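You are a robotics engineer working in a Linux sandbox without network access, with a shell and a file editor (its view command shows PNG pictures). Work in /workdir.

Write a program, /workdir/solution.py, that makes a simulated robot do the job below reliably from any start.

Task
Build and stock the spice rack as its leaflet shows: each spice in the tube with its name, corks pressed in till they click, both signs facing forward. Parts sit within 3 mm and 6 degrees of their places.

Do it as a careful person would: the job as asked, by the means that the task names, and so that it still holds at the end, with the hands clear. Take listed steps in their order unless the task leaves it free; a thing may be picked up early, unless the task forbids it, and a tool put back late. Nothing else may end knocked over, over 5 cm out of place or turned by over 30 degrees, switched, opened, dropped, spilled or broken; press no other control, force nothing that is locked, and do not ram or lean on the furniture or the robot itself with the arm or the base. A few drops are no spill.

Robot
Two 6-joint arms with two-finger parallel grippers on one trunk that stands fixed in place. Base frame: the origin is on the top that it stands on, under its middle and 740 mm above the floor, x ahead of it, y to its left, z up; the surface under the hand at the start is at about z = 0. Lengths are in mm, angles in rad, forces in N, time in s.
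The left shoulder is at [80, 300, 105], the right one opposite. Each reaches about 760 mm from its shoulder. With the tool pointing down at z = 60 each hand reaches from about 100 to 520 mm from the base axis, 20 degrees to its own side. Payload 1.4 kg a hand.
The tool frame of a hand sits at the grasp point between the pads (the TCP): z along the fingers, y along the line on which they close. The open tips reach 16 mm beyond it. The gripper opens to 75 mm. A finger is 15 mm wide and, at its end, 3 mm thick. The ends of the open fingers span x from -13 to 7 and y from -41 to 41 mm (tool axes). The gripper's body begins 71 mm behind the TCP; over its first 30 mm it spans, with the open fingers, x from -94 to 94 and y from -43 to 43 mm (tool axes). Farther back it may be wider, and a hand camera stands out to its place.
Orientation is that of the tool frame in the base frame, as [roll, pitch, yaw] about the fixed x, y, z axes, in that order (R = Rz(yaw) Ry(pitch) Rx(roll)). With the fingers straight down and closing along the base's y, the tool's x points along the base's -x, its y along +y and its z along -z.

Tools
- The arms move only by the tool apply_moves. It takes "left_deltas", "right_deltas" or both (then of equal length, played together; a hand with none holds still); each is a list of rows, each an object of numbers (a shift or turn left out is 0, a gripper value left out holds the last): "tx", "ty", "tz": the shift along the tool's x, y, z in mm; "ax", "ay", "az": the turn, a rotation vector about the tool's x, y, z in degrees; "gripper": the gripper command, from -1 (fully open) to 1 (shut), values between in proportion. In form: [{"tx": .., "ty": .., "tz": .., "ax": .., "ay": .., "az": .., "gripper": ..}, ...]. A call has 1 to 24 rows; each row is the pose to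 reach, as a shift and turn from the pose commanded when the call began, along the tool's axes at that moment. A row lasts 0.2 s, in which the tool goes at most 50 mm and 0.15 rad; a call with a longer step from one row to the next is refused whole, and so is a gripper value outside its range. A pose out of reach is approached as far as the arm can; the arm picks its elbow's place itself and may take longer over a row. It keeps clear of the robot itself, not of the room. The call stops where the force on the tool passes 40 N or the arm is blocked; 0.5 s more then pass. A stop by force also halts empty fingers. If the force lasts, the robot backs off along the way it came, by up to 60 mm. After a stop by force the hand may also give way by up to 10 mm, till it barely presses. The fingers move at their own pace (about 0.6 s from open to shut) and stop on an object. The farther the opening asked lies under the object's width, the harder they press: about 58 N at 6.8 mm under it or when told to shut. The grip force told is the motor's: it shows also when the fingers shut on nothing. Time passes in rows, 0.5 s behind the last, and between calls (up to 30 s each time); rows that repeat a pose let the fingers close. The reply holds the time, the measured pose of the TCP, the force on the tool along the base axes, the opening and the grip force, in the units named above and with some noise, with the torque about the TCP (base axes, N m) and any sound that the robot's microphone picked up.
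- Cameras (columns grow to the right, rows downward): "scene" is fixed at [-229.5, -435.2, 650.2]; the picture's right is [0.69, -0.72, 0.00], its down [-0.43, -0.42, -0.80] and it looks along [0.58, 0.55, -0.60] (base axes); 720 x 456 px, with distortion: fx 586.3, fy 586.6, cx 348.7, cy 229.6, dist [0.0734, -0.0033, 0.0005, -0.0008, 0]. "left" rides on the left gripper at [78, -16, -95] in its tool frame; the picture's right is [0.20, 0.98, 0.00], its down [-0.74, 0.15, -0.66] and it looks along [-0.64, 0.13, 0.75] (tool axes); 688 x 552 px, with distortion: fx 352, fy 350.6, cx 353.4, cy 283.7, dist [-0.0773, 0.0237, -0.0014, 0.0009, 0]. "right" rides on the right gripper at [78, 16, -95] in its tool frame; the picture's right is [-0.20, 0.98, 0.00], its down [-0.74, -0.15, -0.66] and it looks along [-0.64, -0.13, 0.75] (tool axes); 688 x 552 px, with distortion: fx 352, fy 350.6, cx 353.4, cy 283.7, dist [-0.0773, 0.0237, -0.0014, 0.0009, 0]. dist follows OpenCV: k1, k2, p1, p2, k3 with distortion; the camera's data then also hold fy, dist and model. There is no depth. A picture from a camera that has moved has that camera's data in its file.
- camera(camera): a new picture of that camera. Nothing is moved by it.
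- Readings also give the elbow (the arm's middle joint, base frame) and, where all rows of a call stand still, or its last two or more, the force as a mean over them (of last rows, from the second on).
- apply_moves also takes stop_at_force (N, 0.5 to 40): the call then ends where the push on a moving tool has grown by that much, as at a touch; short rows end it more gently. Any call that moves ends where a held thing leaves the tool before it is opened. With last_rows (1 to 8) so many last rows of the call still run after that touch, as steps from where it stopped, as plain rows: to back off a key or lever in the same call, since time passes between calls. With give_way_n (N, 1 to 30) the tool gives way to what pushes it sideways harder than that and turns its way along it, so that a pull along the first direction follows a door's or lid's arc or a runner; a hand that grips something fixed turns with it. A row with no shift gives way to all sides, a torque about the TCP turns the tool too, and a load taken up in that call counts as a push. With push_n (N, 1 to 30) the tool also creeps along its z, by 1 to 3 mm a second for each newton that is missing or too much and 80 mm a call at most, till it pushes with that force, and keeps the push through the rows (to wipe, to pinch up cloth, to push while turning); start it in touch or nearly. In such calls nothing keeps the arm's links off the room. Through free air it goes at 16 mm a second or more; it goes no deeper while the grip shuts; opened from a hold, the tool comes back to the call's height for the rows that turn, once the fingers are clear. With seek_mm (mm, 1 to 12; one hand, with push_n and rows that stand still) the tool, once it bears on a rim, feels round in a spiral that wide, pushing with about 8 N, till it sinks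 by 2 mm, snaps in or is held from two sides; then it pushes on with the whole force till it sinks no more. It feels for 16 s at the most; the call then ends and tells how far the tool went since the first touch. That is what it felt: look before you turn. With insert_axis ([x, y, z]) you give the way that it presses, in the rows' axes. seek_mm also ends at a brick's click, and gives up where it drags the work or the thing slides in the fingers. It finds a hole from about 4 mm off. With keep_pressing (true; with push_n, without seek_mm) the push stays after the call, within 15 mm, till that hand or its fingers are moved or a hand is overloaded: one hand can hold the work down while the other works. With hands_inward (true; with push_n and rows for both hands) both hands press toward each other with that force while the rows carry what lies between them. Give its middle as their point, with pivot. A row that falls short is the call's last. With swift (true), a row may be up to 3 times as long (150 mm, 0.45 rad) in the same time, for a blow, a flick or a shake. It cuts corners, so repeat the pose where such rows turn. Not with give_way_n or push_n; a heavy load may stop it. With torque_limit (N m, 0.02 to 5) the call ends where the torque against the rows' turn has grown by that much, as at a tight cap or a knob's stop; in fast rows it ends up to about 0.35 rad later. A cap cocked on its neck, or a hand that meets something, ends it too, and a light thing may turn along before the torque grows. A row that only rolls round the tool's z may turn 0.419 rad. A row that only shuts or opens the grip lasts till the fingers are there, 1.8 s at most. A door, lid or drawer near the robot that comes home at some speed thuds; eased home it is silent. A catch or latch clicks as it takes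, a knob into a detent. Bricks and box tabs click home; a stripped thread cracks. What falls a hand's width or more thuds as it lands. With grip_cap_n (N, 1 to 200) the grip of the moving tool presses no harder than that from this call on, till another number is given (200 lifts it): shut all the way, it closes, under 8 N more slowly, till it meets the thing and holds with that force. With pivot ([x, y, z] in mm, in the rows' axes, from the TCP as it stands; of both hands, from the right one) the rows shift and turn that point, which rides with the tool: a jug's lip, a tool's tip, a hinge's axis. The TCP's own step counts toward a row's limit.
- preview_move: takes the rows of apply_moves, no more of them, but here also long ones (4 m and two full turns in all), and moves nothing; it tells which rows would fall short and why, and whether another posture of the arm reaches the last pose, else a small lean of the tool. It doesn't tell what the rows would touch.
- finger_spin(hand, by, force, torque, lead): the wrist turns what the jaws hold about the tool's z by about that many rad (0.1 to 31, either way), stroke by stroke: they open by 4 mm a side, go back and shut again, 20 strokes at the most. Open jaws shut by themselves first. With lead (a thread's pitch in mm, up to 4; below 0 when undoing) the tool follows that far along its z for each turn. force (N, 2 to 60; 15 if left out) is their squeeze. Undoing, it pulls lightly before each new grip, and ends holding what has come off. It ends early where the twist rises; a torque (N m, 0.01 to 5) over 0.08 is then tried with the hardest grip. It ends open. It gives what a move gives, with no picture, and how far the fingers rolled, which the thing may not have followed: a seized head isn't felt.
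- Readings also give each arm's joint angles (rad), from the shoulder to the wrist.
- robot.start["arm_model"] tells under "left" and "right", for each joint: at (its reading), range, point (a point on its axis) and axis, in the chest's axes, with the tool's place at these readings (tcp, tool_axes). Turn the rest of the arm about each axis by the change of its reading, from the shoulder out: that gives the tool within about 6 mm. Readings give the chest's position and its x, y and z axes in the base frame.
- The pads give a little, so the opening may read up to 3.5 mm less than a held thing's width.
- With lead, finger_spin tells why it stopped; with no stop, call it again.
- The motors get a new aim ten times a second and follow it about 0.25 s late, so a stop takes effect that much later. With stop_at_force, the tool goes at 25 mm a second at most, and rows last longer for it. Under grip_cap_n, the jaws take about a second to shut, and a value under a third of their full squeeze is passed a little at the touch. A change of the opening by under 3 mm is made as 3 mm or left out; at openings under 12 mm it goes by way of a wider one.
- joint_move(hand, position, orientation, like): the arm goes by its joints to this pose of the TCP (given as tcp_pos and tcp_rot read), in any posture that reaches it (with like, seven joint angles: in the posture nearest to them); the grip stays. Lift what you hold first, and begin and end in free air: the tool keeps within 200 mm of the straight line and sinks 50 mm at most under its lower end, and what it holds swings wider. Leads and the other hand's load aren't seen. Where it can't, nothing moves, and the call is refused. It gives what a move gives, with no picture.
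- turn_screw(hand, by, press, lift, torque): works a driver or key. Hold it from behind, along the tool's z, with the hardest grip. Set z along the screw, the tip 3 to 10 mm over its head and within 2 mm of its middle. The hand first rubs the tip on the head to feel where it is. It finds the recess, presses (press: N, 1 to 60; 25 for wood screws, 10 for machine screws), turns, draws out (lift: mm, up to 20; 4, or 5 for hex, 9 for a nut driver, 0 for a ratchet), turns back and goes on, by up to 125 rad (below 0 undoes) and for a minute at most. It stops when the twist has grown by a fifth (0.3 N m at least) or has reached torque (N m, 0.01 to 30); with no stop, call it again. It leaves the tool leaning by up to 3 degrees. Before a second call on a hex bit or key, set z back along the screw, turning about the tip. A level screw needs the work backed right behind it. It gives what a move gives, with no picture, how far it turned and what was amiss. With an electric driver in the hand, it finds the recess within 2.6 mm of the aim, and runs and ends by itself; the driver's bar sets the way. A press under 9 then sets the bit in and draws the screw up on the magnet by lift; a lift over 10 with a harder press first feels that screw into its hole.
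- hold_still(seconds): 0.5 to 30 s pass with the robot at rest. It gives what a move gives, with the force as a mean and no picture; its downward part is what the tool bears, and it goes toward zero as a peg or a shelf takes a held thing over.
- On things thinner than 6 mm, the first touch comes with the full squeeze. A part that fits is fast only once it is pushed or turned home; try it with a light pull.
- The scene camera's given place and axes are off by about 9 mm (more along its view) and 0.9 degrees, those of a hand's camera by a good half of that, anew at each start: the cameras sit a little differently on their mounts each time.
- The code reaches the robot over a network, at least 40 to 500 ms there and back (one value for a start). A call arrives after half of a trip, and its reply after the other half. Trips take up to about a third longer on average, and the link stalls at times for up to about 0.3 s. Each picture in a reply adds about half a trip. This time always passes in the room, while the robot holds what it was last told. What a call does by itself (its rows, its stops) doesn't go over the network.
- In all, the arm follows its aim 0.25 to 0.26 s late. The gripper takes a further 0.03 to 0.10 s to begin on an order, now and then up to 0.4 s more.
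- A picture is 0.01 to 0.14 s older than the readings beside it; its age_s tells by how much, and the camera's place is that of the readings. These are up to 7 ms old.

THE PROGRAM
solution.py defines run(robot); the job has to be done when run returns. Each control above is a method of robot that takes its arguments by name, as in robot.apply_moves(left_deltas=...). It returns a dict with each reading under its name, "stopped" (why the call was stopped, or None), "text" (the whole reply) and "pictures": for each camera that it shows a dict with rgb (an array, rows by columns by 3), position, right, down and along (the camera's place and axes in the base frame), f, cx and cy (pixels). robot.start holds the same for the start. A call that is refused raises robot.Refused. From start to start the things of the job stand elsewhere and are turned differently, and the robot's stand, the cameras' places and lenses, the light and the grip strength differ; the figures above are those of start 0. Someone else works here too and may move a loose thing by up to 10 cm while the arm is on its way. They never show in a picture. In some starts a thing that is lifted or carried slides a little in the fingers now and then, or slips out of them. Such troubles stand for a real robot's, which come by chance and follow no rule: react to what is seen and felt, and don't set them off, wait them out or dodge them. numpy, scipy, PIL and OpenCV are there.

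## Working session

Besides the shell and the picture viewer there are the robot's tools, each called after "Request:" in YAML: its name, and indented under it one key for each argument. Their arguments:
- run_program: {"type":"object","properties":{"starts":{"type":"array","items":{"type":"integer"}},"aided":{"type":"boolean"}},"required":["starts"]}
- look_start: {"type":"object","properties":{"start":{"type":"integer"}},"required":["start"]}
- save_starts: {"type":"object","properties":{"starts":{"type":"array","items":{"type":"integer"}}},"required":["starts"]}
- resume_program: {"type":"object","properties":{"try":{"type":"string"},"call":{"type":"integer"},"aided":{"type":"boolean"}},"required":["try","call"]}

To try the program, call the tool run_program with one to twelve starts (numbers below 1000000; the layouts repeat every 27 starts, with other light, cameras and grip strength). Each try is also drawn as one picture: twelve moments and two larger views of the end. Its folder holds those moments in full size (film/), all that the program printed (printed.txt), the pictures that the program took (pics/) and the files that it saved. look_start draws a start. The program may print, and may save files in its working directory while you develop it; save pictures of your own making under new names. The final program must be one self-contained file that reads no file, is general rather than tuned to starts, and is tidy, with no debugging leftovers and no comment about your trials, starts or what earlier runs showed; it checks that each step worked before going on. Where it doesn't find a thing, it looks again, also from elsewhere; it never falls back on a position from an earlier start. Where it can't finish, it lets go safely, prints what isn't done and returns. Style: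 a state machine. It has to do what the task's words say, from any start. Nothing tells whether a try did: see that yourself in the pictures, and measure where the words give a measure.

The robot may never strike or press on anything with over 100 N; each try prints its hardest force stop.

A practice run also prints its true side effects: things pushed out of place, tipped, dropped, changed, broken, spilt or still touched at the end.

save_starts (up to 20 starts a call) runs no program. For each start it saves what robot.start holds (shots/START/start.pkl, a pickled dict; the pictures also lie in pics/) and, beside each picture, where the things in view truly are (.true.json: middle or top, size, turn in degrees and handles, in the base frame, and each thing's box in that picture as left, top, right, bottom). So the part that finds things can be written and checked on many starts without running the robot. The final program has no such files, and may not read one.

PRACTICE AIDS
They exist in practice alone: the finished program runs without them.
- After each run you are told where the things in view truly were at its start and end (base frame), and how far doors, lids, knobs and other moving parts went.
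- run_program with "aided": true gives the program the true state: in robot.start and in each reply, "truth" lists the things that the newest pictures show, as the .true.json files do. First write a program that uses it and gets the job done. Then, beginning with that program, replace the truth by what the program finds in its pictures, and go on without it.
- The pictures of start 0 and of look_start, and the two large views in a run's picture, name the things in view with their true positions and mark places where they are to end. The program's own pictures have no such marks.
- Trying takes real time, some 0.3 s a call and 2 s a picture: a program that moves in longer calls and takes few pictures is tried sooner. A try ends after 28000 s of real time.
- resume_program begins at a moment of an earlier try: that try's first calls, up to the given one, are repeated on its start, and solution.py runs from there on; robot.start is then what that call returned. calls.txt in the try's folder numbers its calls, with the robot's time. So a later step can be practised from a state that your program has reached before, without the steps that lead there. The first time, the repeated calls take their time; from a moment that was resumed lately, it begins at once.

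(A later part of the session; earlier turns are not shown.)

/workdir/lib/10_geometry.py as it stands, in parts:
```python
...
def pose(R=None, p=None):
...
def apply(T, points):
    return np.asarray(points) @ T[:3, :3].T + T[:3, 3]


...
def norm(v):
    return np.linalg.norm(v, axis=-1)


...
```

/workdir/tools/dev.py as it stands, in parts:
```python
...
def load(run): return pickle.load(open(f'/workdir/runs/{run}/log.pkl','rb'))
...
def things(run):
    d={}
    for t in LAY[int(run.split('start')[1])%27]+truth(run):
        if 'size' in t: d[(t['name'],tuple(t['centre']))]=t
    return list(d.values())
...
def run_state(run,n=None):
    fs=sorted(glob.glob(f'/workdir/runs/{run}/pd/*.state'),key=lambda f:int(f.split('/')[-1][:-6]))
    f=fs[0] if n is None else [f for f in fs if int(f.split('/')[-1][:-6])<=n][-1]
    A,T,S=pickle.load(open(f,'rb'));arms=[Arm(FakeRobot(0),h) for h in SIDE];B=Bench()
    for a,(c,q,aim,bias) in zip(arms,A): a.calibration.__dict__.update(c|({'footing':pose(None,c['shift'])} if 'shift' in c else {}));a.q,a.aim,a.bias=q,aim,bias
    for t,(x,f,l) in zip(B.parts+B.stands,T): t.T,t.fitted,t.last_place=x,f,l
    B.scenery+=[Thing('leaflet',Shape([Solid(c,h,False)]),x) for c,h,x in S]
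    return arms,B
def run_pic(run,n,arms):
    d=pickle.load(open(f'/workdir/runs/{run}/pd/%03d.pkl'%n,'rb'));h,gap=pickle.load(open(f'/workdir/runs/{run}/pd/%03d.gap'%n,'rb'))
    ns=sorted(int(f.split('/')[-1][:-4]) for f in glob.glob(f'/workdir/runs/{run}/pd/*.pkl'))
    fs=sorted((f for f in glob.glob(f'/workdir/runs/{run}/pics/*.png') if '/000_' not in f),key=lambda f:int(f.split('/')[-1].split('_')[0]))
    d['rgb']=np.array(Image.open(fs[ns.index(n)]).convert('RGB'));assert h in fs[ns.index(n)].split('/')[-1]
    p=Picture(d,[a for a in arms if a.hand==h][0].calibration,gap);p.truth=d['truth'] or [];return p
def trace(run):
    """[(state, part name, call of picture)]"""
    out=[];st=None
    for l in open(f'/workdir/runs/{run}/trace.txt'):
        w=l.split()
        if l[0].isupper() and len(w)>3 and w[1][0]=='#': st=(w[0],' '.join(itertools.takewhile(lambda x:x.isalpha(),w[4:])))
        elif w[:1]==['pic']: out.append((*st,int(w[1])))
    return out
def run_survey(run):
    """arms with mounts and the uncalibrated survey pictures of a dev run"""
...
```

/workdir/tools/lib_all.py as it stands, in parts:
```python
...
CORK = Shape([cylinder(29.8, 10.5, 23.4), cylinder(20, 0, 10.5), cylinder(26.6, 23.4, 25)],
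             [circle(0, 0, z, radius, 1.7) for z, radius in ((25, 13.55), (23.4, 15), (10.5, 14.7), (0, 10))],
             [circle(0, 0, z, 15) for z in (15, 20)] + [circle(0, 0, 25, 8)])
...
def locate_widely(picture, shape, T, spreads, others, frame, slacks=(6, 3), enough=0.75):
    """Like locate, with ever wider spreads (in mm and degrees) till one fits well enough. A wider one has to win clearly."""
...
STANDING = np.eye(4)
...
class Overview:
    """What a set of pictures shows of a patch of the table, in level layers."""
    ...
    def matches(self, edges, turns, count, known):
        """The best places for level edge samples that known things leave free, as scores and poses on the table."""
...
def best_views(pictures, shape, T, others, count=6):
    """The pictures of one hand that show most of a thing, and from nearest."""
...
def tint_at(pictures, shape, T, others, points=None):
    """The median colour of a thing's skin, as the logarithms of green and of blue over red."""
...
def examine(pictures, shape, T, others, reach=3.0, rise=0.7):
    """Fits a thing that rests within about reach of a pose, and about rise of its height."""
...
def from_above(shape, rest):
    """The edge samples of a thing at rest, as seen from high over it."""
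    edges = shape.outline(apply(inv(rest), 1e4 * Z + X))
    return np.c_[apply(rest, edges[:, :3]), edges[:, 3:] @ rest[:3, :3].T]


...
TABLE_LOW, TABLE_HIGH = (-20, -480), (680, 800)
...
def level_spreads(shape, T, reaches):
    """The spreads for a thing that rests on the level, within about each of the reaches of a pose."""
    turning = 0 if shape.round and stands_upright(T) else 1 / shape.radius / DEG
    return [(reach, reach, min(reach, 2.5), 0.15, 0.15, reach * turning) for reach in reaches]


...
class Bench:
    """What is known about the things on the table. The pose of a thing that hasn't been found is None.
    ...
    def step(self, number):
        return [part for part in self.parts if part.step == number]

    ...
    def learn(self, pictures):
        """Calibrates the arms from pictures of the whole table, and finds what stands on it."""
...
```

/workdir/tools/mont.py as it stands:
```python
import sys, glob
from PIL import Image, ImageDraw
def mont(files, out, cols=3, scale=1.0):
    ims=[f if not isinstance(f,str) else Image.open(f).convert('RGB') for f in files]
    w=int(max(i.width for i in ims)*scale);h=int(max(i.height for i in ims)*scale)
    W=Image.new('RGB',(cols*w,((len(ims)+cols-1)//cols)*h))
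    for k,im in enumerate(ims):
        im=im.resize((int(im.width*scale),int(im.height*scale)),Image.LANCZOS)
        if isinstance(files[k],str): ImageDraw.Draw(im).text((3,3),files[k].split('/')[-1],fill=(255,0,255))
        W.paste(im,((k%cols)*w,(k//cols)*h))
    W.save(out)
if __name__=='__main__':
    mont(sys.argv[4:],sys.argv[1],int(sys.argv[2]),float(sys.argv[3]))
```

View /workdir/view/a.png

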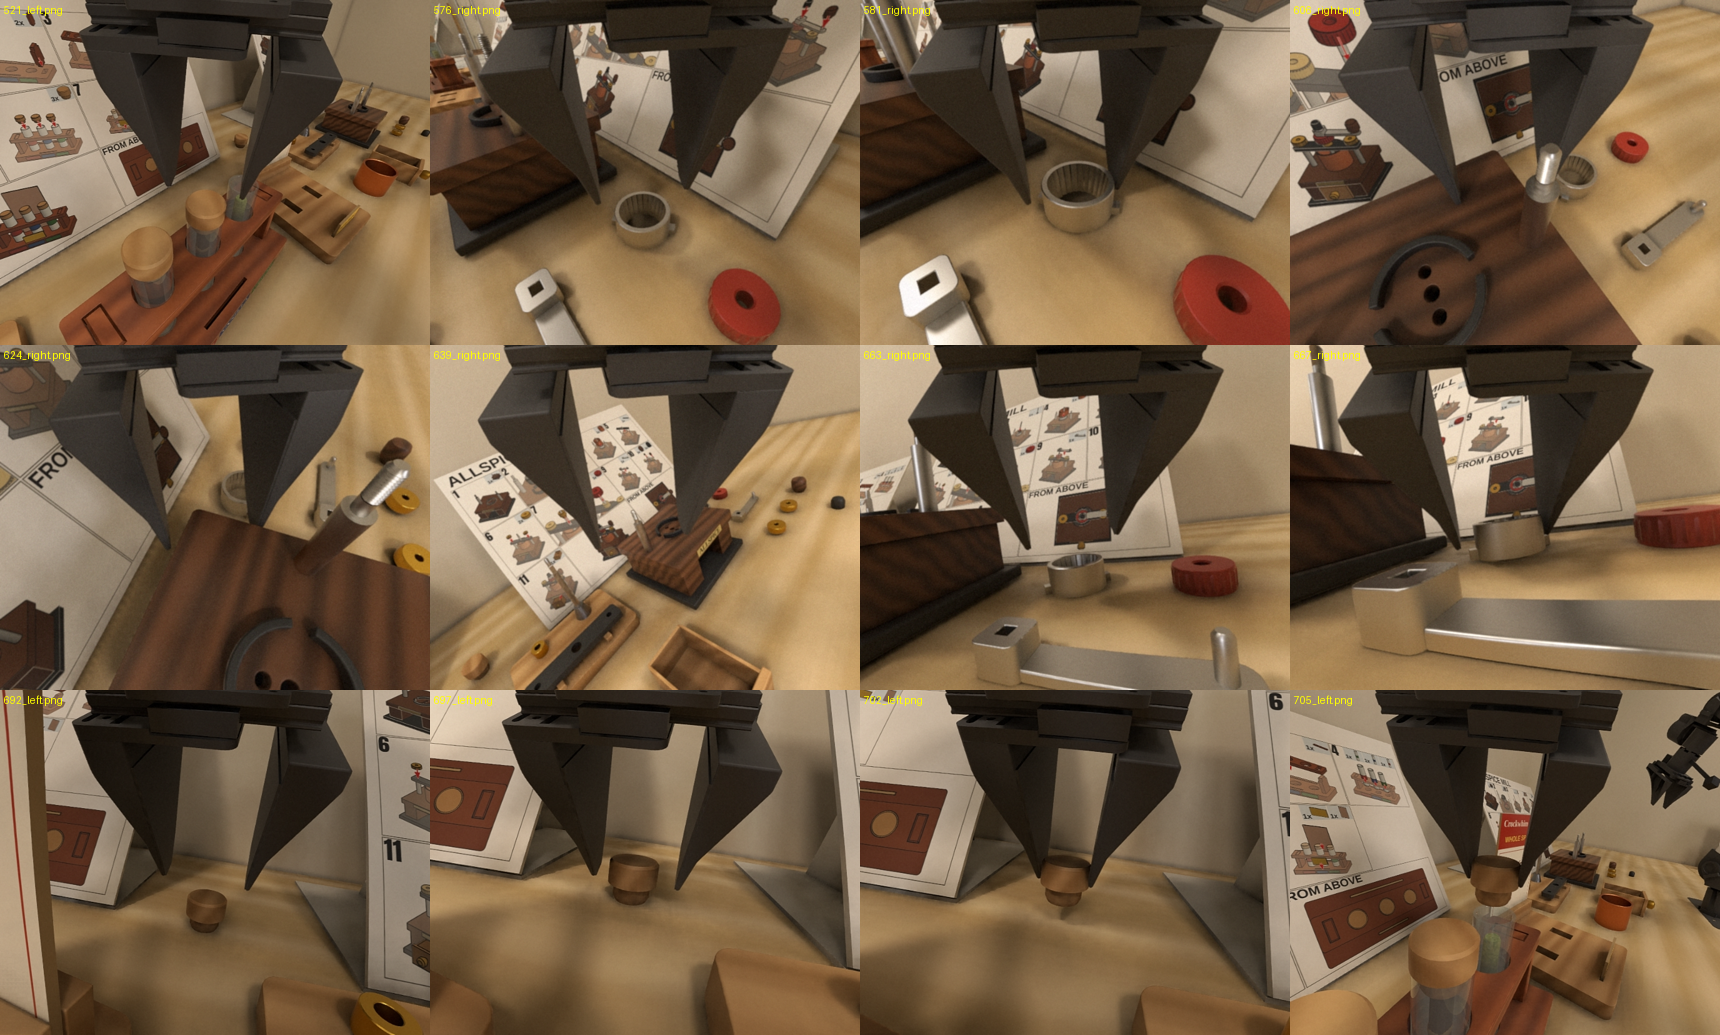

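```bash
cd /workdir && ls runs/045_start290/pics | head -8; cat runs/045_start290/pics/576_right.json | cut -c1-700; echo; grep -n "def expects" -B22 -A14 lib/60_parts.py; grep -n "CORK_KIND\|cork of\|CORK," lib/60_parts.py; grep -n "def tint_at" -B14 -A22 lib/65_find.py; grep -n "def examine" -B22 -A40 lib/65_find.py
```

```text
000_left.json
000_left.png
000_right.json
000_right.png
000_scene.json
000_scene.png
006_left.json
006_left.png
{"position": [374.1, -532.6, 146.7], "right": [-0.765, 0.6441, -0.004], "down": [0.3994, 0.4792, 0.7815], "along": [0.5053, 0.5963, -0.6238], "f": 352.0, "cx": 353.4, "cy": 283.7, "fy": 350.6, "dist": [-0.0773, 0.0237, -0.0014, 0.0009, 0], "model": "radial", "age_s": 0.033}

181-        return apply(self.T, self.shape.middle)
182-
183-    def holds(self, T):
184-        """Whether a thing at that pose has its foot in this one."""
185-        return self.T is not None and self.shape.distance(apply(inv(self.T), T[:3, 3])) < 0
186-
187-    def lose(self):
188-        self.last_place, self.last_pose, self.T = self.middle(), self.T, None
189-
190-
191-class Part(Thing):
192-    """A part of the kit. Its seat is given in the frame of the base, and its host is the part that it goes into.
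193-
194-    It is handled once the fingers have been at it, put in once they have seated it, and fitted once they have let go.
195-    """
196-
197-    def __init__(self, name, kind, step, tint, seat=ORIGIN, host=None):
198-        super().__init__(name, kind.shape)
199-        self.kind, self.step, self.tint, self.host = kind, step, np.array(tint), host
200-        self.seat = pose(None, seat)
201-        self.handled = self.put_in = self.fitted = False
202-
203:    def expects(self, sighting):
204-        """How much a sighting gains or loses by how likely it is that the lost part looks so, is there and lies that way."""
205-        gain = min(0.0, self.kind.tint_play - norm(sighting.tint - self.tint))
206-        if self.last_place is None:
207-            return gain
208-        fell = not stands_upright(sighting.T) and not self.handled
209-        return gain + np.interp(norm((sighting.middle - self.last_place)[:2]), (120, 300), (0.08, -0.08)) - 0.1 * fell
210-
211-
212-class Stand(Thing):
213-    """A block in which parts wait. It has places for them by their steps."""
214-
215-    def __init__(self, name, shape, places):
216-        super().__init__(name, shape)
217-        self.places = places
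133:    grips = {tilt: make_grip(CORK, (4.5 * (tilt < -10), 0, 19), 0, tilt, 30, abs(tilt - 14) / 25, 11.5, depth=7)
162:CORK_KIND = rolling_kind(CORK, cork_grips(), 18, entry=10.5, pushes=(12, 20, 26, 32), tint_play=0.2)
231:    corks = [Part(f"cork of the {tube.name}", CORK_KIND, 6, (-0.29, -0.72), tube.seat[:3, 3] + 94.5 * Z, tube) for tube in tubes]
88-            peaks = peaks[thing.shape.distance(apply(inv(thing.T), self.points(5)[tuple(peaks.T)])) > 7]
89-        peaks = peaks[np.argsort(-best[tuple(peaks.T)])[:count]]
90-        return [(int(best[j, i]), pose(rot_z(best_angle[j, i]), (*self.xy[j, i], 0))) for j, i in peaks]
91-
92-
93-def best_views(pictures, shape, T, others, count=6):
94-    """The pictures of one hand that show most of a thing, and from nearest."""
95-    points = apply(T, shape.cloud[::len(shape.cloud) // 30 + 1])
96-    near = [p for p in pictures if p.shows(p.project(points)).any()]
97-    worth = {p: in_sight(p, points, others).mean() ** 2 / norm(p.T[:3, 3] - points.mean(0)) for p in near}
98-    good = sorted((p for p in near if worth[p] > 0.2 * max(worth.values())), key=worth.get, reverse=True)
99-    return max(([p for p in good if p.hand == hand][:count] for hand in SIDE), key=lambda ps: sum(map(worth.get, ps[:3])))
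100-
101-
102:def tint_at(pictures, shape, T, others, points=None):
103-    """The median colour of a thing's skin, as the logarithms of green and of blue over red."""
104-    points = shape.skin if points is None else points
105-    colours = [np.ones((1, 3))]
106-    for p in pictures:
107-        near_side = apply(T, points[~shape.blocks(apply(inv(T), p.T[:3, 3]), points, -0.05)])
108-        colours.append(sample(p.smooth(), p.project(near_side[in_sight(p, near_side, others)])))
109-    colour = np.log(np.vstack(colours) + 8)
110-    return np.median(colour[:, 1:] - colour[:, :1], 0)
111-
112-
113-@dataclass
114-class Sighting:
115-    T: np.ndarray
116-    middle: np.ndarray
117-    support: float
118-    in_view: bool
119-    tint: np.ndarray
120-
121-
122-def distinct(sightings):
123-    """The best sighting of each thing, the clearest first."""
124-    best = sorted(sightings, key=lambda seen: -seen.support)
110-    return np.median(colour[:, 1:] - colour[:, :1], 0)
111-
112-
113-@dataclass
114-class Sighting:
115-    T: np.ndarray
116-    middle: np.ndarray
117-    support: float
118-    in_view: bool
119-    tint: np.ndarray
120-
121-
122-def distinct(sightings):
123-    """The best sighting of each thing, the clearest first."""
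124-    best = sorted(sightings, key=lambda seen: -seen.support)
125-    return [seen for n, seen in enumerate(best) if all(norm(seen.middle - other.middle) > 25 for other in best[:n])]
126-
127-
128-def stands_upright(T):
129-    return abs(T[2, 2]) > 0.99
130-
131-
132:def examine(pictures, shape, T, others, reach=3.0, rise=0.7):
133-    """Fits a thing that rests within about reach of a pose, and about rise of its height."""
134-    views = best_views(pictures, shape, T, others)
135-    level = pose(None, apply(T, shape.middle))
136-    turning = 0 if shape.round and stands_upright(T) else reach / shape.radius
137-    T, fit = locate(views, shape, T, np.array([reach, reach, rise, 0, 0, turning]), others, (6, 3), level)
138-    support = fit.support * min(1.0, fit.count / 60)
139-    return Sighting(T, apply(T, shape.middle), support, fit.count >= 60, tint_at(views, shape, T, others))
140-
141-
142-def from_above(shape, rest):
143-    """The edge samples of a thing at rest, as seen from high over it."""
144-    edges = shape.outline(apply(inv(rest), 1e4 * Z + X))
145-    return np.c_[apply(rest, edges[:, :3]), edges[:, 3:] @ rest[:3, :3].T]
146-
147-
148-def find_leaflets(points, known):
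149-    """The leaflets that lean back behind the work, as slabs through the features of their print."""
150-    points = points[(points[:, 2] > 25) & (norm(points[:, :2]) < 1100)]
151-    for thing in known:
152-        points = points[thing.shape.distance(apply(inv(thing.T), points)) > 15]
153-    slabs = []
154-    while (plane := best_plane(points, unit([-1, 0, 0.6]), 17 * DEG, 1.5)) is not None:
155-        off = np.abs(points @ plane[:3] - plane[3])
156-        on, points = points[off < 2.5], points[off > 4]
157-        side = unit(np.cross(Z, plane[:3]))
158-        frame = pose(np.c_[side, -plane[:3], np.cross(plane[:3], side)], X * plane[3] / plane[0])
159-        on = apply(inv(frame), on)
160-        on = on[np.argsort(on[:, 0])]
161-        for run in np.split(on, np.flatnonzero(np.diff(on[:, 0]) > 90) + 1):
162-            if len(run) >= 15 and np.ptp(run[:, 2]) > 60:
163-                slab = box(np.ptp(run[:, 0]) + 90, 12, 0, max(run[:, 2].max() + 50, 330), run[[0, -1], 0].mean(), 5)
164-                slabs.append(Thing("leaflet", Shape([slab]), frame))
165-    return slabs
166-
167-
168-class Clutter:
169-    """Whatever else stands on the table, as a field of distances. It serves in place of a shape.
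170-
171-    Thin tops don't show in the heights, so the room over anything counts as tight.
172-    """
```

```bash
cd /workdir && cat tools/dev.py; cat tools/corkstat.py | head -40; cat tools/tints.py | head -30; cat tools/learn.py | head -40
```

```text
import sys,pickle,glob,time,warnings,os
sys.path.insert(0,'/workdir/tools')
from lib_all import *
import lib_all
from PIL import Image
from mont import mont
np.set_printoptions(precision=2,suppress=True,linewidth=170)
def load(run): return pickle.load(open(f'/workdir/runs/{run}/log.pkl','rb'))
def tcp(r,h): return pose(Rotation.from_euler('xyz',r[h+'_tcp_rot']).as_matrix(), r[h+'_tcp_pos'])
def shots(run):
    out=[];last=None
    for tag,r in load(run):
        if 'left_tcp_pos' in r: last=r
        for c,p in r['pictures'].items(): out.append((c,p,last,r))
    return out
def truth(run):
    d={}
    for tag,r in load(run):
        for t in r.get('truth',[]) or []: d[(t['name'],tuple(t['centre']))]=t
    return list(d.values())
RUNS=sorted((r.split('/')[-1] for r in glob.glob('/workdir/runs/006_*')),key=lambda r:int(r.split('start')[1]))
def calibrated(run,verbose=False):
    S=shots(run);cal={}
    f=f'/workdir/runs/{run}/cal.pkl'
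    if os.path.exists(f) and not verbose:
        cal,b,Ts=pickle.load(open(f,'rb'))
        b.pictures=[Picture(s[1],cal[s[0]],s[2][s[0]+'_finger_gap']) for s in S[9:] if s[0]!='scene']
        for p,T in zip(b.pictures,Ts): p.T=T
        return cal,b
    for h in SIDE:
        M=[untwist(inv(tcp(s[2],h))@told_pose(s[1])) for s in S if s[0]==h];cal[h]=Calibration(h,twist(np.mean(M,0)))
        t=time.time();sup=fit_mount(cal[h],[Picture(s[1],cal[h],s[2][h+'_finger_gap']) for s in S[3:9] if s[0]==h])
        if verbose>1: print(run,h,'%.2f %.1fs'%(sup,time.time()-t),untwist(inv(cal[h].told_mount)@cal[h].mount)*[1,1,1,57.3,57.3,57.3])
    P=[Picture(s[1],cal[s[0]],s[2][s[0]+'_finger_gap']) for s in S[9:] if s[0]!='scene']
    t=time.time();b=Bundle(P);t1=time.time();b.solve((30,20,10,6,3,2,1,.7));b.mark_table();b.solve((3,1.5,.7))
    from types import SimpleNamespace as NS
    flats=[]
    for name,shape in (('rack base',BASE),('top rail',RAIL)):
        T=true_pose([t for t in things(run) if t['name']==name][0]);sp=np.array([5,5,3,.5*DEG,.5*DEG,1*DEG])
        V=[view_of(p,shape,T,sp) for p in P];V=[v for v in V if len(v[1])>100];x=search_edges(V,6,(8,4,4),200)*sp
        flats.append(NS(shape=shape,T=slid(T,x[[0,1,5]])))
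    b.solve((3,3,2,2,1.5,1,1,.7,.7,.7),flats)
    if verbose:
        pts=b.points[b.sure()];tb=pts[(abs(pts[:,2])<7)&(pts[:,1]>330)]
        print('  %.1f+%.1fs'%(t1-t,time.time()-t1),len(b.points),len(pts),'inl %.2f'%(b.miss<1).mean(),'min/pic',np.sort(np.bincount(b.seen_in,b.miss<1))[:3],'nudge %.2f'%b.x[30:].std(),'table',len(tb),np.percentile(tb[:,2],[25,50,75]) if len(tb) else 0)
        for k in (0,1): print('    ',(b.x[15*k:15*k+15]*ARM_SPREAD*([57.3]*6+[1]*6+[57.3]*3)).round(1))
    b.pictures=None;pickle.dump((cal,b,[p.T for p in P]),open(f,'wb'));b.pictures=P
    return cal,b
LAY=pickle.load(open('/workdir/view/layouts.pkl','rb'))
def things(run):
    d={}
    for t in LAY[int(run.split('start')[1])%27]+truth(run):
        if 'size' in t: d[(t['name'],tuple(t['centre']))]=t
    return list(d.values())
def virtual(p,c,size,n=400):
    z=unit(c-p.T[:3,3]);x=unit(np.cross(z,Z));y=np.cross(z,x)
    g=np.linspace(-size,size,n);P=c+g[None,:,None]*x+g[:,None,None]*y
    uv=p.project(P).astype(np.float32);im=cv2.remap(p.rgb,uv[...,0],uv[...,1],cv2.INTER_CUBIC)
    def to(Q):
        d=Q-p.T[:3,3];d=d/(d@z)[...,None]*norm(c-p.T[:3,3]);return np.stack([d@x,d@y],-1)/size*(n-1)/2+(n-1)/2
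    return im,to
def true_pose(t):
    return pose(rot_z(t['yaw']*DEG),[t['centre'][0],t['centre'][1],t['foot_top_z'][0]])
def view_of(p,shape,T,spread):
    e=shape.outline(apply(inv(T),p.T[:3,3]));e=e[p.shows(p.project(apply(T,e[:,:3])))]
    C=inv(p.T)@T
    return p,e,lambda x:C@twist(x*spread)
def draw(im,uv,col=(0,255,0),k=1):
    for u,v in uv: cv2.circle(im,(int(round(((u+.5)*k-.5)*16)),int(round(((v+.5)*k-.5)*16))),12,col,-1,cv2.LINE_AA,4)
def ang(r,h='left'):
    q=np.array(r[h+'_joint angles']);sg=-SIDE[h];return np.array([sg*q[0],q[1],q[3],q[4],sg*(q[5]-math.pi/2),sg*q[6]])
def rectify(p,F,ext,res):
    xs=np.arange(ext[0],ext[1],res);ys=np.arange(ext[3],ext[2],-res);P=apply(F,np.stack([*np.meshgrid(xs,ys),np.zeros((len(ys),len(xs)))],-1))
    uv=p.project(P).astype(np.float32);im=cv2.remap(p.rgb,uv[...,0],uv[...,1],cv2.INTER_CUBIC).astype(np.float32);im[~p.shows(uv)]=np.nan;return im
def ruled(im,ext,res,step=10):
    im=np.nan_to_num(im).astype(np.uint8).copy()
    for x in np.arange(np.ceil(ext[0]/step)*step,ext[1],step):
        u=int(round((x-ext[0])/res));cv2.putText(im,'%d'%x,(u-8,12),0,0.35,(0,0,255))
        for y in np.arange(np.ceil(ext[2]/step)*step,ext[3],step):
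            v=int(round((ext[3]-y)/res));cv2.circle(im,(u,v),1,(0,255,255),-1)
            if x<ext[0]+step: cv2.putText(im,'%d'%y,(2,v+3),0,0.35,(0,0,255))
    return Image.fromarray(im)
warnings.simplefilter('ignore')
from types import SimpleNamespace as NS
NAMES={'rack base':'rack base','rack upright':'upright','top rail':'rail','red-labelled tube':'red tube','blue-labelled tube':'blue tube','green-labelled tube':'green tube','long cinnamon bark':'cinnamon','vanilla pod bundle':'vanilla','lemongrass stalk':'lemongrass','cork stopper':'cork','header sign':'header sign','price sign':'price sign'}
def is_named(p,t): return t['name'] in NAMES and (p.name.startswith('cork') if t['name']=='cork stopper' else p.name.endswith(NAMES[t['name']]) and not p.name.startswith('cork'))
def world_from_truth(th):
    parts=kit()
    for t in th:
        for p in parts:
            if p.T is None and is_named(p,t): p.T=true_pose(t);break
    P={p.name:p for p in parts};st=[]
    st.append(Thing('card stand',CARD_STAND,P['header sign'].T@pose(None,(0,-69,-5))))
    for n,y in (('vanilla',0),('cinnamon',-90)):
        if P[n].T is not None: st.append(Thing('filling stand',FILLING_STAND,P[n].T@pose(None,(-30,y,-5))));break
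    return parts[0],parts[1:],st
class FakeRobot:
    def __init__(self,s): self.start=pickle.load(open(f'/workdir/shots/{s}/start.pkl','rb'))
def leaflets_for(s):
    run=f'006_start{s}'
    if run in RUNS:
        cal,b=calibrated(run);base,parts,st=world_from_truth(things(run));return find_leaflets(b.points[b.sure()],[t for t in [base]+parts+st if t.T is not None])
    base=[t for t in LAY[s] if t['name']=='rack base'][0]
    R=np.c_[-Y,[.866,0,-.5],[.5,0,.866]]
    return [Thing('leaflet',Shape([box(1400,12,0,330,0,5)],[]),pose(R,[max(base['centre'][0]+95,480),100,0]))]
def layout(s):
    rb=FakeRobot(s);arms=[Arm(rb,h) for h in SIDE];base,parts,st=world_from_truth(things(f'006_start{s}') if f'006_start{s}' in RUNS else LAY[s])
    if base.T[1,0]>0: base.T=base.T@pose(rot_z(math.pi))
    return arms,base,parts,list(fixtures())+st+leaflets_for(s)+[base]
def unpack(o):
    return {**o,'pictures':{c:{**p,'rgb':cv2.imdecode(p['rgb'],1)} for c,p in o.get('pictures',{}).items()}}
SURV={int(r.split('start')[1])%27:r.split('/')[-1] for r in glob.glob('/workdir/runs/006_*')+glob.glob('/workdir/runs/011_*')+glob.glob('/workdir/runs/012_*')}
def raw_survey(s):
    """arms with mounts, survey pictures (uncalibrated), truth"""
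    run=SURV[s];arms={h:Arm(FakeRobot(s),h) for h in SIDE};tr=list(LAY[s])
    if run[:3]=='006':
        S=[(x[0],x[1],x[2]) for x in shots(run)[3:] if x[0]!='scene'];tr+=truth(run)
    else:
        S=[];last=None
        for n,k,o in load(run)[1]:
            if 'left_tcp_pos' in o: last=o
            if n=='camera': S.append((k['camera'],unpack(o)['pictures'][k['camera']],last));tr+=o.get('truth',[])
    for h,a in arms.items():
        F=[x for x in S if x[0]==h][:3]
        a.calibration=Calibration(h,twist(np.mean([untwist(inv(tcp(x[2],h))@told_pose(x[1])) for x in F],0)))
        a.sup=fit_mount(a.calibration,[Picture(x[1],a.calibration,x[2][h+'_finger_gap']) for x in F])
    P=[Picture(x[1],arms[x[0]].calibration,x[2][x[0]+'_finger_gap']) for x in S[6:]]
    return list(arms.values()),P,list({(t['name'],tuple(t['centre'])):t for t in tr if 'size' in t}.values())
def slim(P):
    for p in P: p.clear=None
def fat(P):
    for p in P: p.__dict__.pop('smooth',None)
def surveyed(s):
    arms,P,B,tr,pts=pickle.load(open(f'/workdir/view/sv{s}.pkl','rb'));fat(P)
    N=Bench()
    for a,b in zip(N.parts+N.stands,B): a.T=b
    N.scenery+=find_leaflets(pts,N.things())
    return arms,P,N,tr
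def off(p,tr,T=None):
    T=p.T if T is None else T
    c=[true_pose(t) for t in tr if is_named(p,t)]
    if T is None or not c: return np.full(3,np.nan)
    return min((T[:3,3]-x[:3,3] for x in c),key=norm)
def layout2(s):
    arms,P,B,tr=surveyed(s);f=f'/workdir/view/cl{s}.pkl'
    for a in arms: a.barred=[];a.shunned=[];a.calibration=Calibration(a.hand,np.eye(4))
    base,parts,st=world_from_truth(tr)
    for p,q in zip(B.parts,[base]+parts):
        if p.step in (4,6): p.T=q.T
    if not os.path.exists(f):
        B.map_clutter(Overview(P,TABLE_LOW,TABLE_HIGH));pickle.dump(B.clutter,open(f,'wb'))
    B.clutter=pickle.load(open(f,'rb'))
    return arms,P,B,tr
def why(arm,T,way,gap,things):
    qs=[arm.calibration.angles(P) for P in (T,shifted(T,way))]
    if any(q is None for q in qs): return 'reach'
    r=np.min([np.minimum(q-JOINT_LOW,JOINT_HIGH-q) for q in qs],0)/DEG
    if r.min()<1.5: return 'j%d:%d'%(r.argmin()+1,r.min())
    if min(q[2] for q in qs)<.48: return 'stretch'
    Ps=[Posture(arm,q,gap) for q in np.linspace(*qs,4)]
    if min(p.berth for p in Ps)<-4: return 'berth'
    c=min((min(p.clearance([t]) for p in Ps),t.name[:6]) for t in things);return '%s:%.0f'%c[::-1]
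def diag(arm,part,site):
    for g in part.kind.grips:
        for T in site.poses:
            G=T@g.tool;w=why(arm,G,site.rise*Z,g.width,site.things)
            if w[0]!='j' and w!='reach': print(' ',g.tool[:3,3].round(),g.tool[:3,2].round(1),g.tool[:3,1].round(),'%.1f'%g.cost,w,[(e.round()[[0,2]].tolist(),why(arm,G,G[:3,:3]@e,g.width+12,site.things)) for e in g.exits])
def run_state(run,n=None):
    fs=sorted(glob.glob(f'/workdir/runs/{run}/pd/*.state'),key=lambda f:int(f.split('/')[-1][:-6]))
    f=fs[0] if n is None else [f for f in fs if int(f.split('/')[-1][:-6])<=n][-1]
    A,T,S=pickle.load(open(f,'rb'));arms=[Arm(FakeRobot(0),h) for h in SIDE];B=Bench()
    for a,(c,q,aim,bias) in zip(arms,A): a.calibration.__dict__.update(c|({'footing':pose(None,c['shift'])} if 'shift' in c else {}));a.q,a.aim,a.bias=q,aim,bias
    for t,(x,f,l) in zip(B.parts+B.stands,T): t.T,t.fitted,t.last_place=x,f,l
    B.scenery+=[Thing('leaflet',Shape([Solid(c,h,False)]),x) for c,h,x in S]
    return arms,B
def run_pic(run,n,arms):
    d=pickle.load(open(f'/workdir/runs/{run}/pd/%03d.pkl'%n,'rb'));h,gap=pickle.load(open(f'/workdir/runs/{run}/pd/%03d.gap'%n,'rb'))
    ns=sorted(int(f.split('/')[-1][:-4]) for f in glob.glob(f'/workdir/runs/{run}/pd/*.pkl'))
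    fs=sorted((f for f in glob.glob(f'/workdir/runs/{run}/pics/*.png') if '/000_' not in f),key=lambda f:int(f.split('/')[-1].split('_')[0]))
    d['rgb']=np.array(Image.open(fs[ns.index(n)]).convert('RGB'));assert h in fs[ns.index(n)].split('/')[-1]
    p=Picture(d,[a for a in arms if a.hand==h][0].calibration,gap);p.truth=d['truth'] or [];return p
def trace(run):
    """[(state, part name, call of picture)]"""
    out=[];st=None
    for l in open(f'/workdir/runs/{run}/trace.txt'):
        w=l.split()
        if l[0].isupper() and len(w)>3 and w[1][0]=='#': st=(w[0],' '.join(itertools.takewhile(lambda x:x.isalpha(),w[4:])))
        elif w[:1]==['pic']: out.append((*st,int(w[1])))
    return out
def run_survey(run):
    """arms with mounts and the uncalibrated survey pictures of a dev run"""
    D=f'/workdir/runs/{run}';ns=sorted(int(f.split('/')[-1][:-4]) for f in glob.glob(D+'/pd/*.pkl'))
    fs=sorted((f for f in glob.glob(D+'/pics/*.png') if '/000_' not in f),key=lambda f:int(f.split('/')[-1].split('_')[0]))
    arms={h:Arm(FakeRobot(0),h) for h in SIDE};S=[];tr=[]
    for n,f in list(zip(ns,fs)):
        d=pickle.load(open(D+'/pd/%03d.pkl'%n,'rb'));d['rgb']=np.array(Image.open(f).convert('RGB'));h='left' if 'left' in f.split('/')[-1] else 'right'
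        g=pickle.load(open(D+'/pd/%03d.gap'%n,'rb'))[1] if os.path.exists(D+'/pd/%03d.gap'%n) else None
        S.append((h,d,g));tr+=d['truth'] or []
        if sum(s[2] is not None for s in S)==24: break
    for h,a in arms.items():
        F=[s for s in S if s[0]==h and s[2] is None][-3:]
        T=polar_pose(h,25*SIDE[h],250,300,65)
        told=TOLD[h];a.calibration=Calibration(h,told)
        a.sup=fit_mount(a.calibration,[Picture(x[1],a.calibration,g) for x,g in zip(F,(75,37.5,7.5))])
    return list(arms.values()),[Picture(d,arms[h].calibration,g) for h,d,g in S if g is not None],list({(t['name'],tuple(t['centre'])):t for t in tr if 'size' in t}.values())
TOLD={a.hand:a.calibration.told_mount for a in run_state('013_start40')[0]}
from dev import *
for run in sys.argv[1:]:
  try:
    tr0=[l for l in open(f'/workdir/runs/{run}/trace.txt')]
    fs=sorted(int(f.split('/')[-1][:-6]) for f in glob.glob(f'/workdir/runs/{run}/pd/*.state'))
    arms,B=run_state(run,fs[0])
    ns=sorted(int(f.split('/')[-1][:-4]) for f in glob.glob(f'/workdir/runs/{run}/pd/*.gap'))[:24]
    P=[run_pic(run,n,arms) for n in ns]
    s=int(run.split('start')[1])
    tr=[t for t in LAY[s%27] if t['name']=='cork stopper']+[t for p in P for t in p.truth if t['name']=='cork stopper']
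    for c in B.step(6): c.T=None
    ov=Overview(P,TABLE_LOW,TABLE_HIGH);others=B.things();rows=[]
    cast={}
    for h in SIDE:
        Q=[p for p in P if p.hand==h]
        px=np.log(np.concatenate([p.rgb[p.clear_mask()][::50] for p in Q])+8.0)
        cast[h]=np.median(px[:,1:]-px[:,:1],0)
    for sc,T in ov.matches(from_above(CORK,STANDING),999,14,others):
        e=examine(P,CORK,T,others);V=best_views(P,CORK,T,others)
        ok=any(norm(e.T[:2,3]-t['centre'][:2])<8 for t in tr)
        ring=circle(0,0,0,40,10)[:,:3]
        col=np.log(np.vstack([np.ones((1,3))]+[sample(p.smooth(),p.project(apply(T,ring)))[p.shows(p.project(apply(T,ring)))] for p in V])+8)
        rows.append((run,ok,sc,e.support,e.tint,e.T[:3,3],V[0].hand if V else '',cast,np.median(col[:,1:]-col[:,:1],0)))
    pickle.dump(rows,open(f'/workdir/view/ck_{run}.pkl','wb'))
  except Exception as ex: print(run,repr(ex))
from dev import *
import collections
C=collections.defaultdict(list);SU=collections.defaultdict(list)
for run in RUNS:
    cal,b=calibrated(run);base,parts,st=world_from_truth(things(run));al=[base]+parts+st
    for q in [base]+parts:
        oth=[t for t in al if t is not q];V=best_views(b.pictures,q.shape,q.T,oth)
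        if not V: continue
        V=[p for p in V if p.hand==V[0].hand]
        T,f=locate(V,q.shape,q.T,np.array([4,4,1,0,0,0 if q.shape.round else DEG]),oth,(8,4,3));n=q.name.rstrip(' 123')
        C[n].append(tint_at(V,q.shape,T,oth));SU[n].append(f.support)
        if q is base:
            for x in SOCKET_X: C['label%d'%x].append(tint_at(b.pictures,BASE,T,oth,grid(x+np.arange(-18,19,6),[-46],[6,8,14,16])))
            C['back'].append(tint_at(b.pictures,BASE,T,oth,grid(np.arange(-18,19,6),[46],[6,8,14,16])))
for n,c in C.items(): print('%-12s'%n,np.median(c,0),np.min(c,0),np.max(c,0),np.sort(SU[n])[[0,1,2,len(SU[n])//2]] if n in SU else '')
from dev import *
import resource
for s in sys.argv[1:]:
    arms,P,tr=run_survey(s) if '_' in s else raw_survey(int(s))
    t0=time.time();B=Bench();sup={}
    def assign(parts,ss,B=B):
        Bench.assign(B,parts,ss)
        for x in ss:
            for p in parts:
                if p.T is x.T: sup[p.name]=x.support
    B.assign=assign
    B.learn(P);o=''
    for p in B.parts:
        e=off(p,tr);n=''.join(w[0] for w in p.name.split() if w not in('of','the')) if ' ' in p.name else p.name[:3]
        if p.T is None: o+=' %s:NONE'%n
        elif not norm(e)<4 or sup.get(p.name,1)<.55: o+=' %s:%s/%.2f'%(n,e.round(),sup.get(p.name,1))
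    print(s,'%.0fs'%(time.time()-t0),'mem%d'%(resource.getrusage(0).ru_maxrss/1024),'fwd' if B.faces_forward() else 'REV','%.1f'%np.nanmedian([norm(off(p,tr)) for p in B.parts]),o,flush=True)
```

```bash
cd /workdir && cat > /tmp/r290.py <<'EOF'
from dev import *
import json
run=sys.argv[1];D='/workdir/runs/'+run
os.makedirs(D+'/pd',exist_ok=True)
fs=sorted((f for f in glob.glob(D+'/pics/*.json') if '/000_' not in f),key=lambda f:int(f.split('/')[-1].split('_')[0]))
for k,f in enumerate(fs):
    n=int(f.split('/')[-1].split('_')[0]);d=json.load(open(f));d['truth']=None
    pickle.dump(d,open(D+'/pd/%03d.pkl'%n,'wb'))
    if k>=6: pickle.dump(('left' if 'left' in f.split('/')[-1] else 'right',7.5 if k<30 else 53),open(D+'/pd/%03d.gap'%n,'wb'))
arms,P,tr=run_survey(run)
B=Bench()
def assign(parts,ss):
    Bench.assign(B,parts,ss)
    print(parts[0].name,[(round(s.support,2),s.T[:3,3].round(),s.tint) for s in ss])
B.assign=assign
B.learn(P)
pickle.dump(([(a.calibration.__dict__,a.q,a.aim,a.bias) for a in arms],[(t.T,getattr(t,'fitted',0),t.last_place) for t in B.parts+B.stands],[(t.shape.solids[0].centre,t.shape.solids[0].half,t.T) for t in B.scenery[3:]]),open(D+'/pd/000.state','wb'))
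for c in B.step(6): c.T=None
ov=Overview(P,TABLE_LOW,TABLE_HIGH);others=B.things()
for sc,T in ov.matches(from_above(CORK,STANDING),999,12,others):
    e=examine(P,CORK,T,others);print(sc,'%.2f'%e.support,e.T[:3,3].round(),e.tint,'%.2f'%norm(e.tint-B.step(6)[0].tint),best_views(P,CORK,T,others)[0].hand)
EOF
(time tools/py /tmp/r290.py 045_start290) > /tmp/r290.txt 2>&1 &
cat > /tmp/ct.py <<'EOF'
from dev import *
for run in sys.argv[1:]:
    tr=trace(run);arms,B=run_state(run);corks=[c.T for c in B.step(6) if c.T is not None];out=[]
    for c in B.step(6): c.T=None
    for s,p,n in tr:
        if s in('REACH','GRASP') and p.startswith('cork'):
            pic=run_pic(run,n,arms)
            if pic.gap<40: continue
            tool=pic.calibration.tool(pic.q)[:3,3]
            T=min(corks,key=lambda T:norm(T[:3,3]-tool))
            if norm((T[:3,3]-tool)[:2])>70: continue
            F,fit=locate_widely(pic,CORK,T,level_spreads(CORK,T,(2.5,5,12)),[],pose(None,apply(T,CORK.middle)))
            t=tint_at([pic],CORK,F,[])
            out.append('%s%s %.2f(%.2f,%.2f)%.2f'%(s[0],pic.hand[0],fit.support,*t,norm(t-B.step(6)[0].tint)))
    print(run[4:],*out,flush=True)
EOF
sleep 2; time OMP_NUM_THREADS=1 PYTHONPATH=tools python /tmp/ct.py $(ls runs | grep -E '^04[134]_'); wait; cat /tmp/r290.txt
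```

```text
top rail [(0.84, array([249., 291.,  -0.]), array([-0.42, -0.83]))]
header sign [(0.8, array([436.,  69.,   5.]), array([-0.16, -0.37]))]
left upright [(0.75, array([358.,  50.,   6.]), array([-0.51, -1.03])), (0.68, array([365., 107.,   6.]), array([-0.49, -0.98]))]
price sign [(0.87, array([295.,  87.,   6.]), array([-0.3 , -0.91]))]
cinnamon [(0.81, array([426., 450.,   5.]), array([-0.55, -1.01])), (0.75, array([246., 450.,   4.]), array([-0.1 , -0.78])), (0.67, array([336., 449.,   5.]), array([-0.34, -0.74]))]
Traceback (most recent call last):
  File "/tmp/r290.py", line 16, in <module>
    B.learn(P)
    ~~~~~~~^^^
  File "/workdir/tools/lib_all.py", line 1605, in learn
    self.find(self.step(step)[0], overview)
    ~~~~~~~~~^^^^^^^^^^^^^^^^^^^^^^^^^^^^^^
  File "/workdir/tools/lib_all.py", line 1676, in find
    self.assign(lost, distinct(seen)[:len(lost)])
    ~~~~~~~~~~~^^^^^^^^^^^^^^^^^^^^^^^^^^^^^^^^^^
  File "/tmp/r290.py", line 14, in assign
    print(parts[0].name,[(round(s.support,2),s.T[:3,3].round(),s.tint) for s in ss])
          ~~~~~^^^
IndexError: list index out of range

real	0m31.185s
user	0m29.496s
sys	0m2.720sTraceback (most recent call last):
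  File "/tmp/ct.py", line 1, in <module>
    from dev import *
  File "/workdir/tools/dev.py", line 3, in <module>
    from lib_all import *
  File "/workdir/tools/lib_all.py", line 18, in <module>
    import cv2
ModuleNotFoundError: No module named 'cv2'

real	0m0.130s
user	0m0.087s
sys	0m0.014s
```

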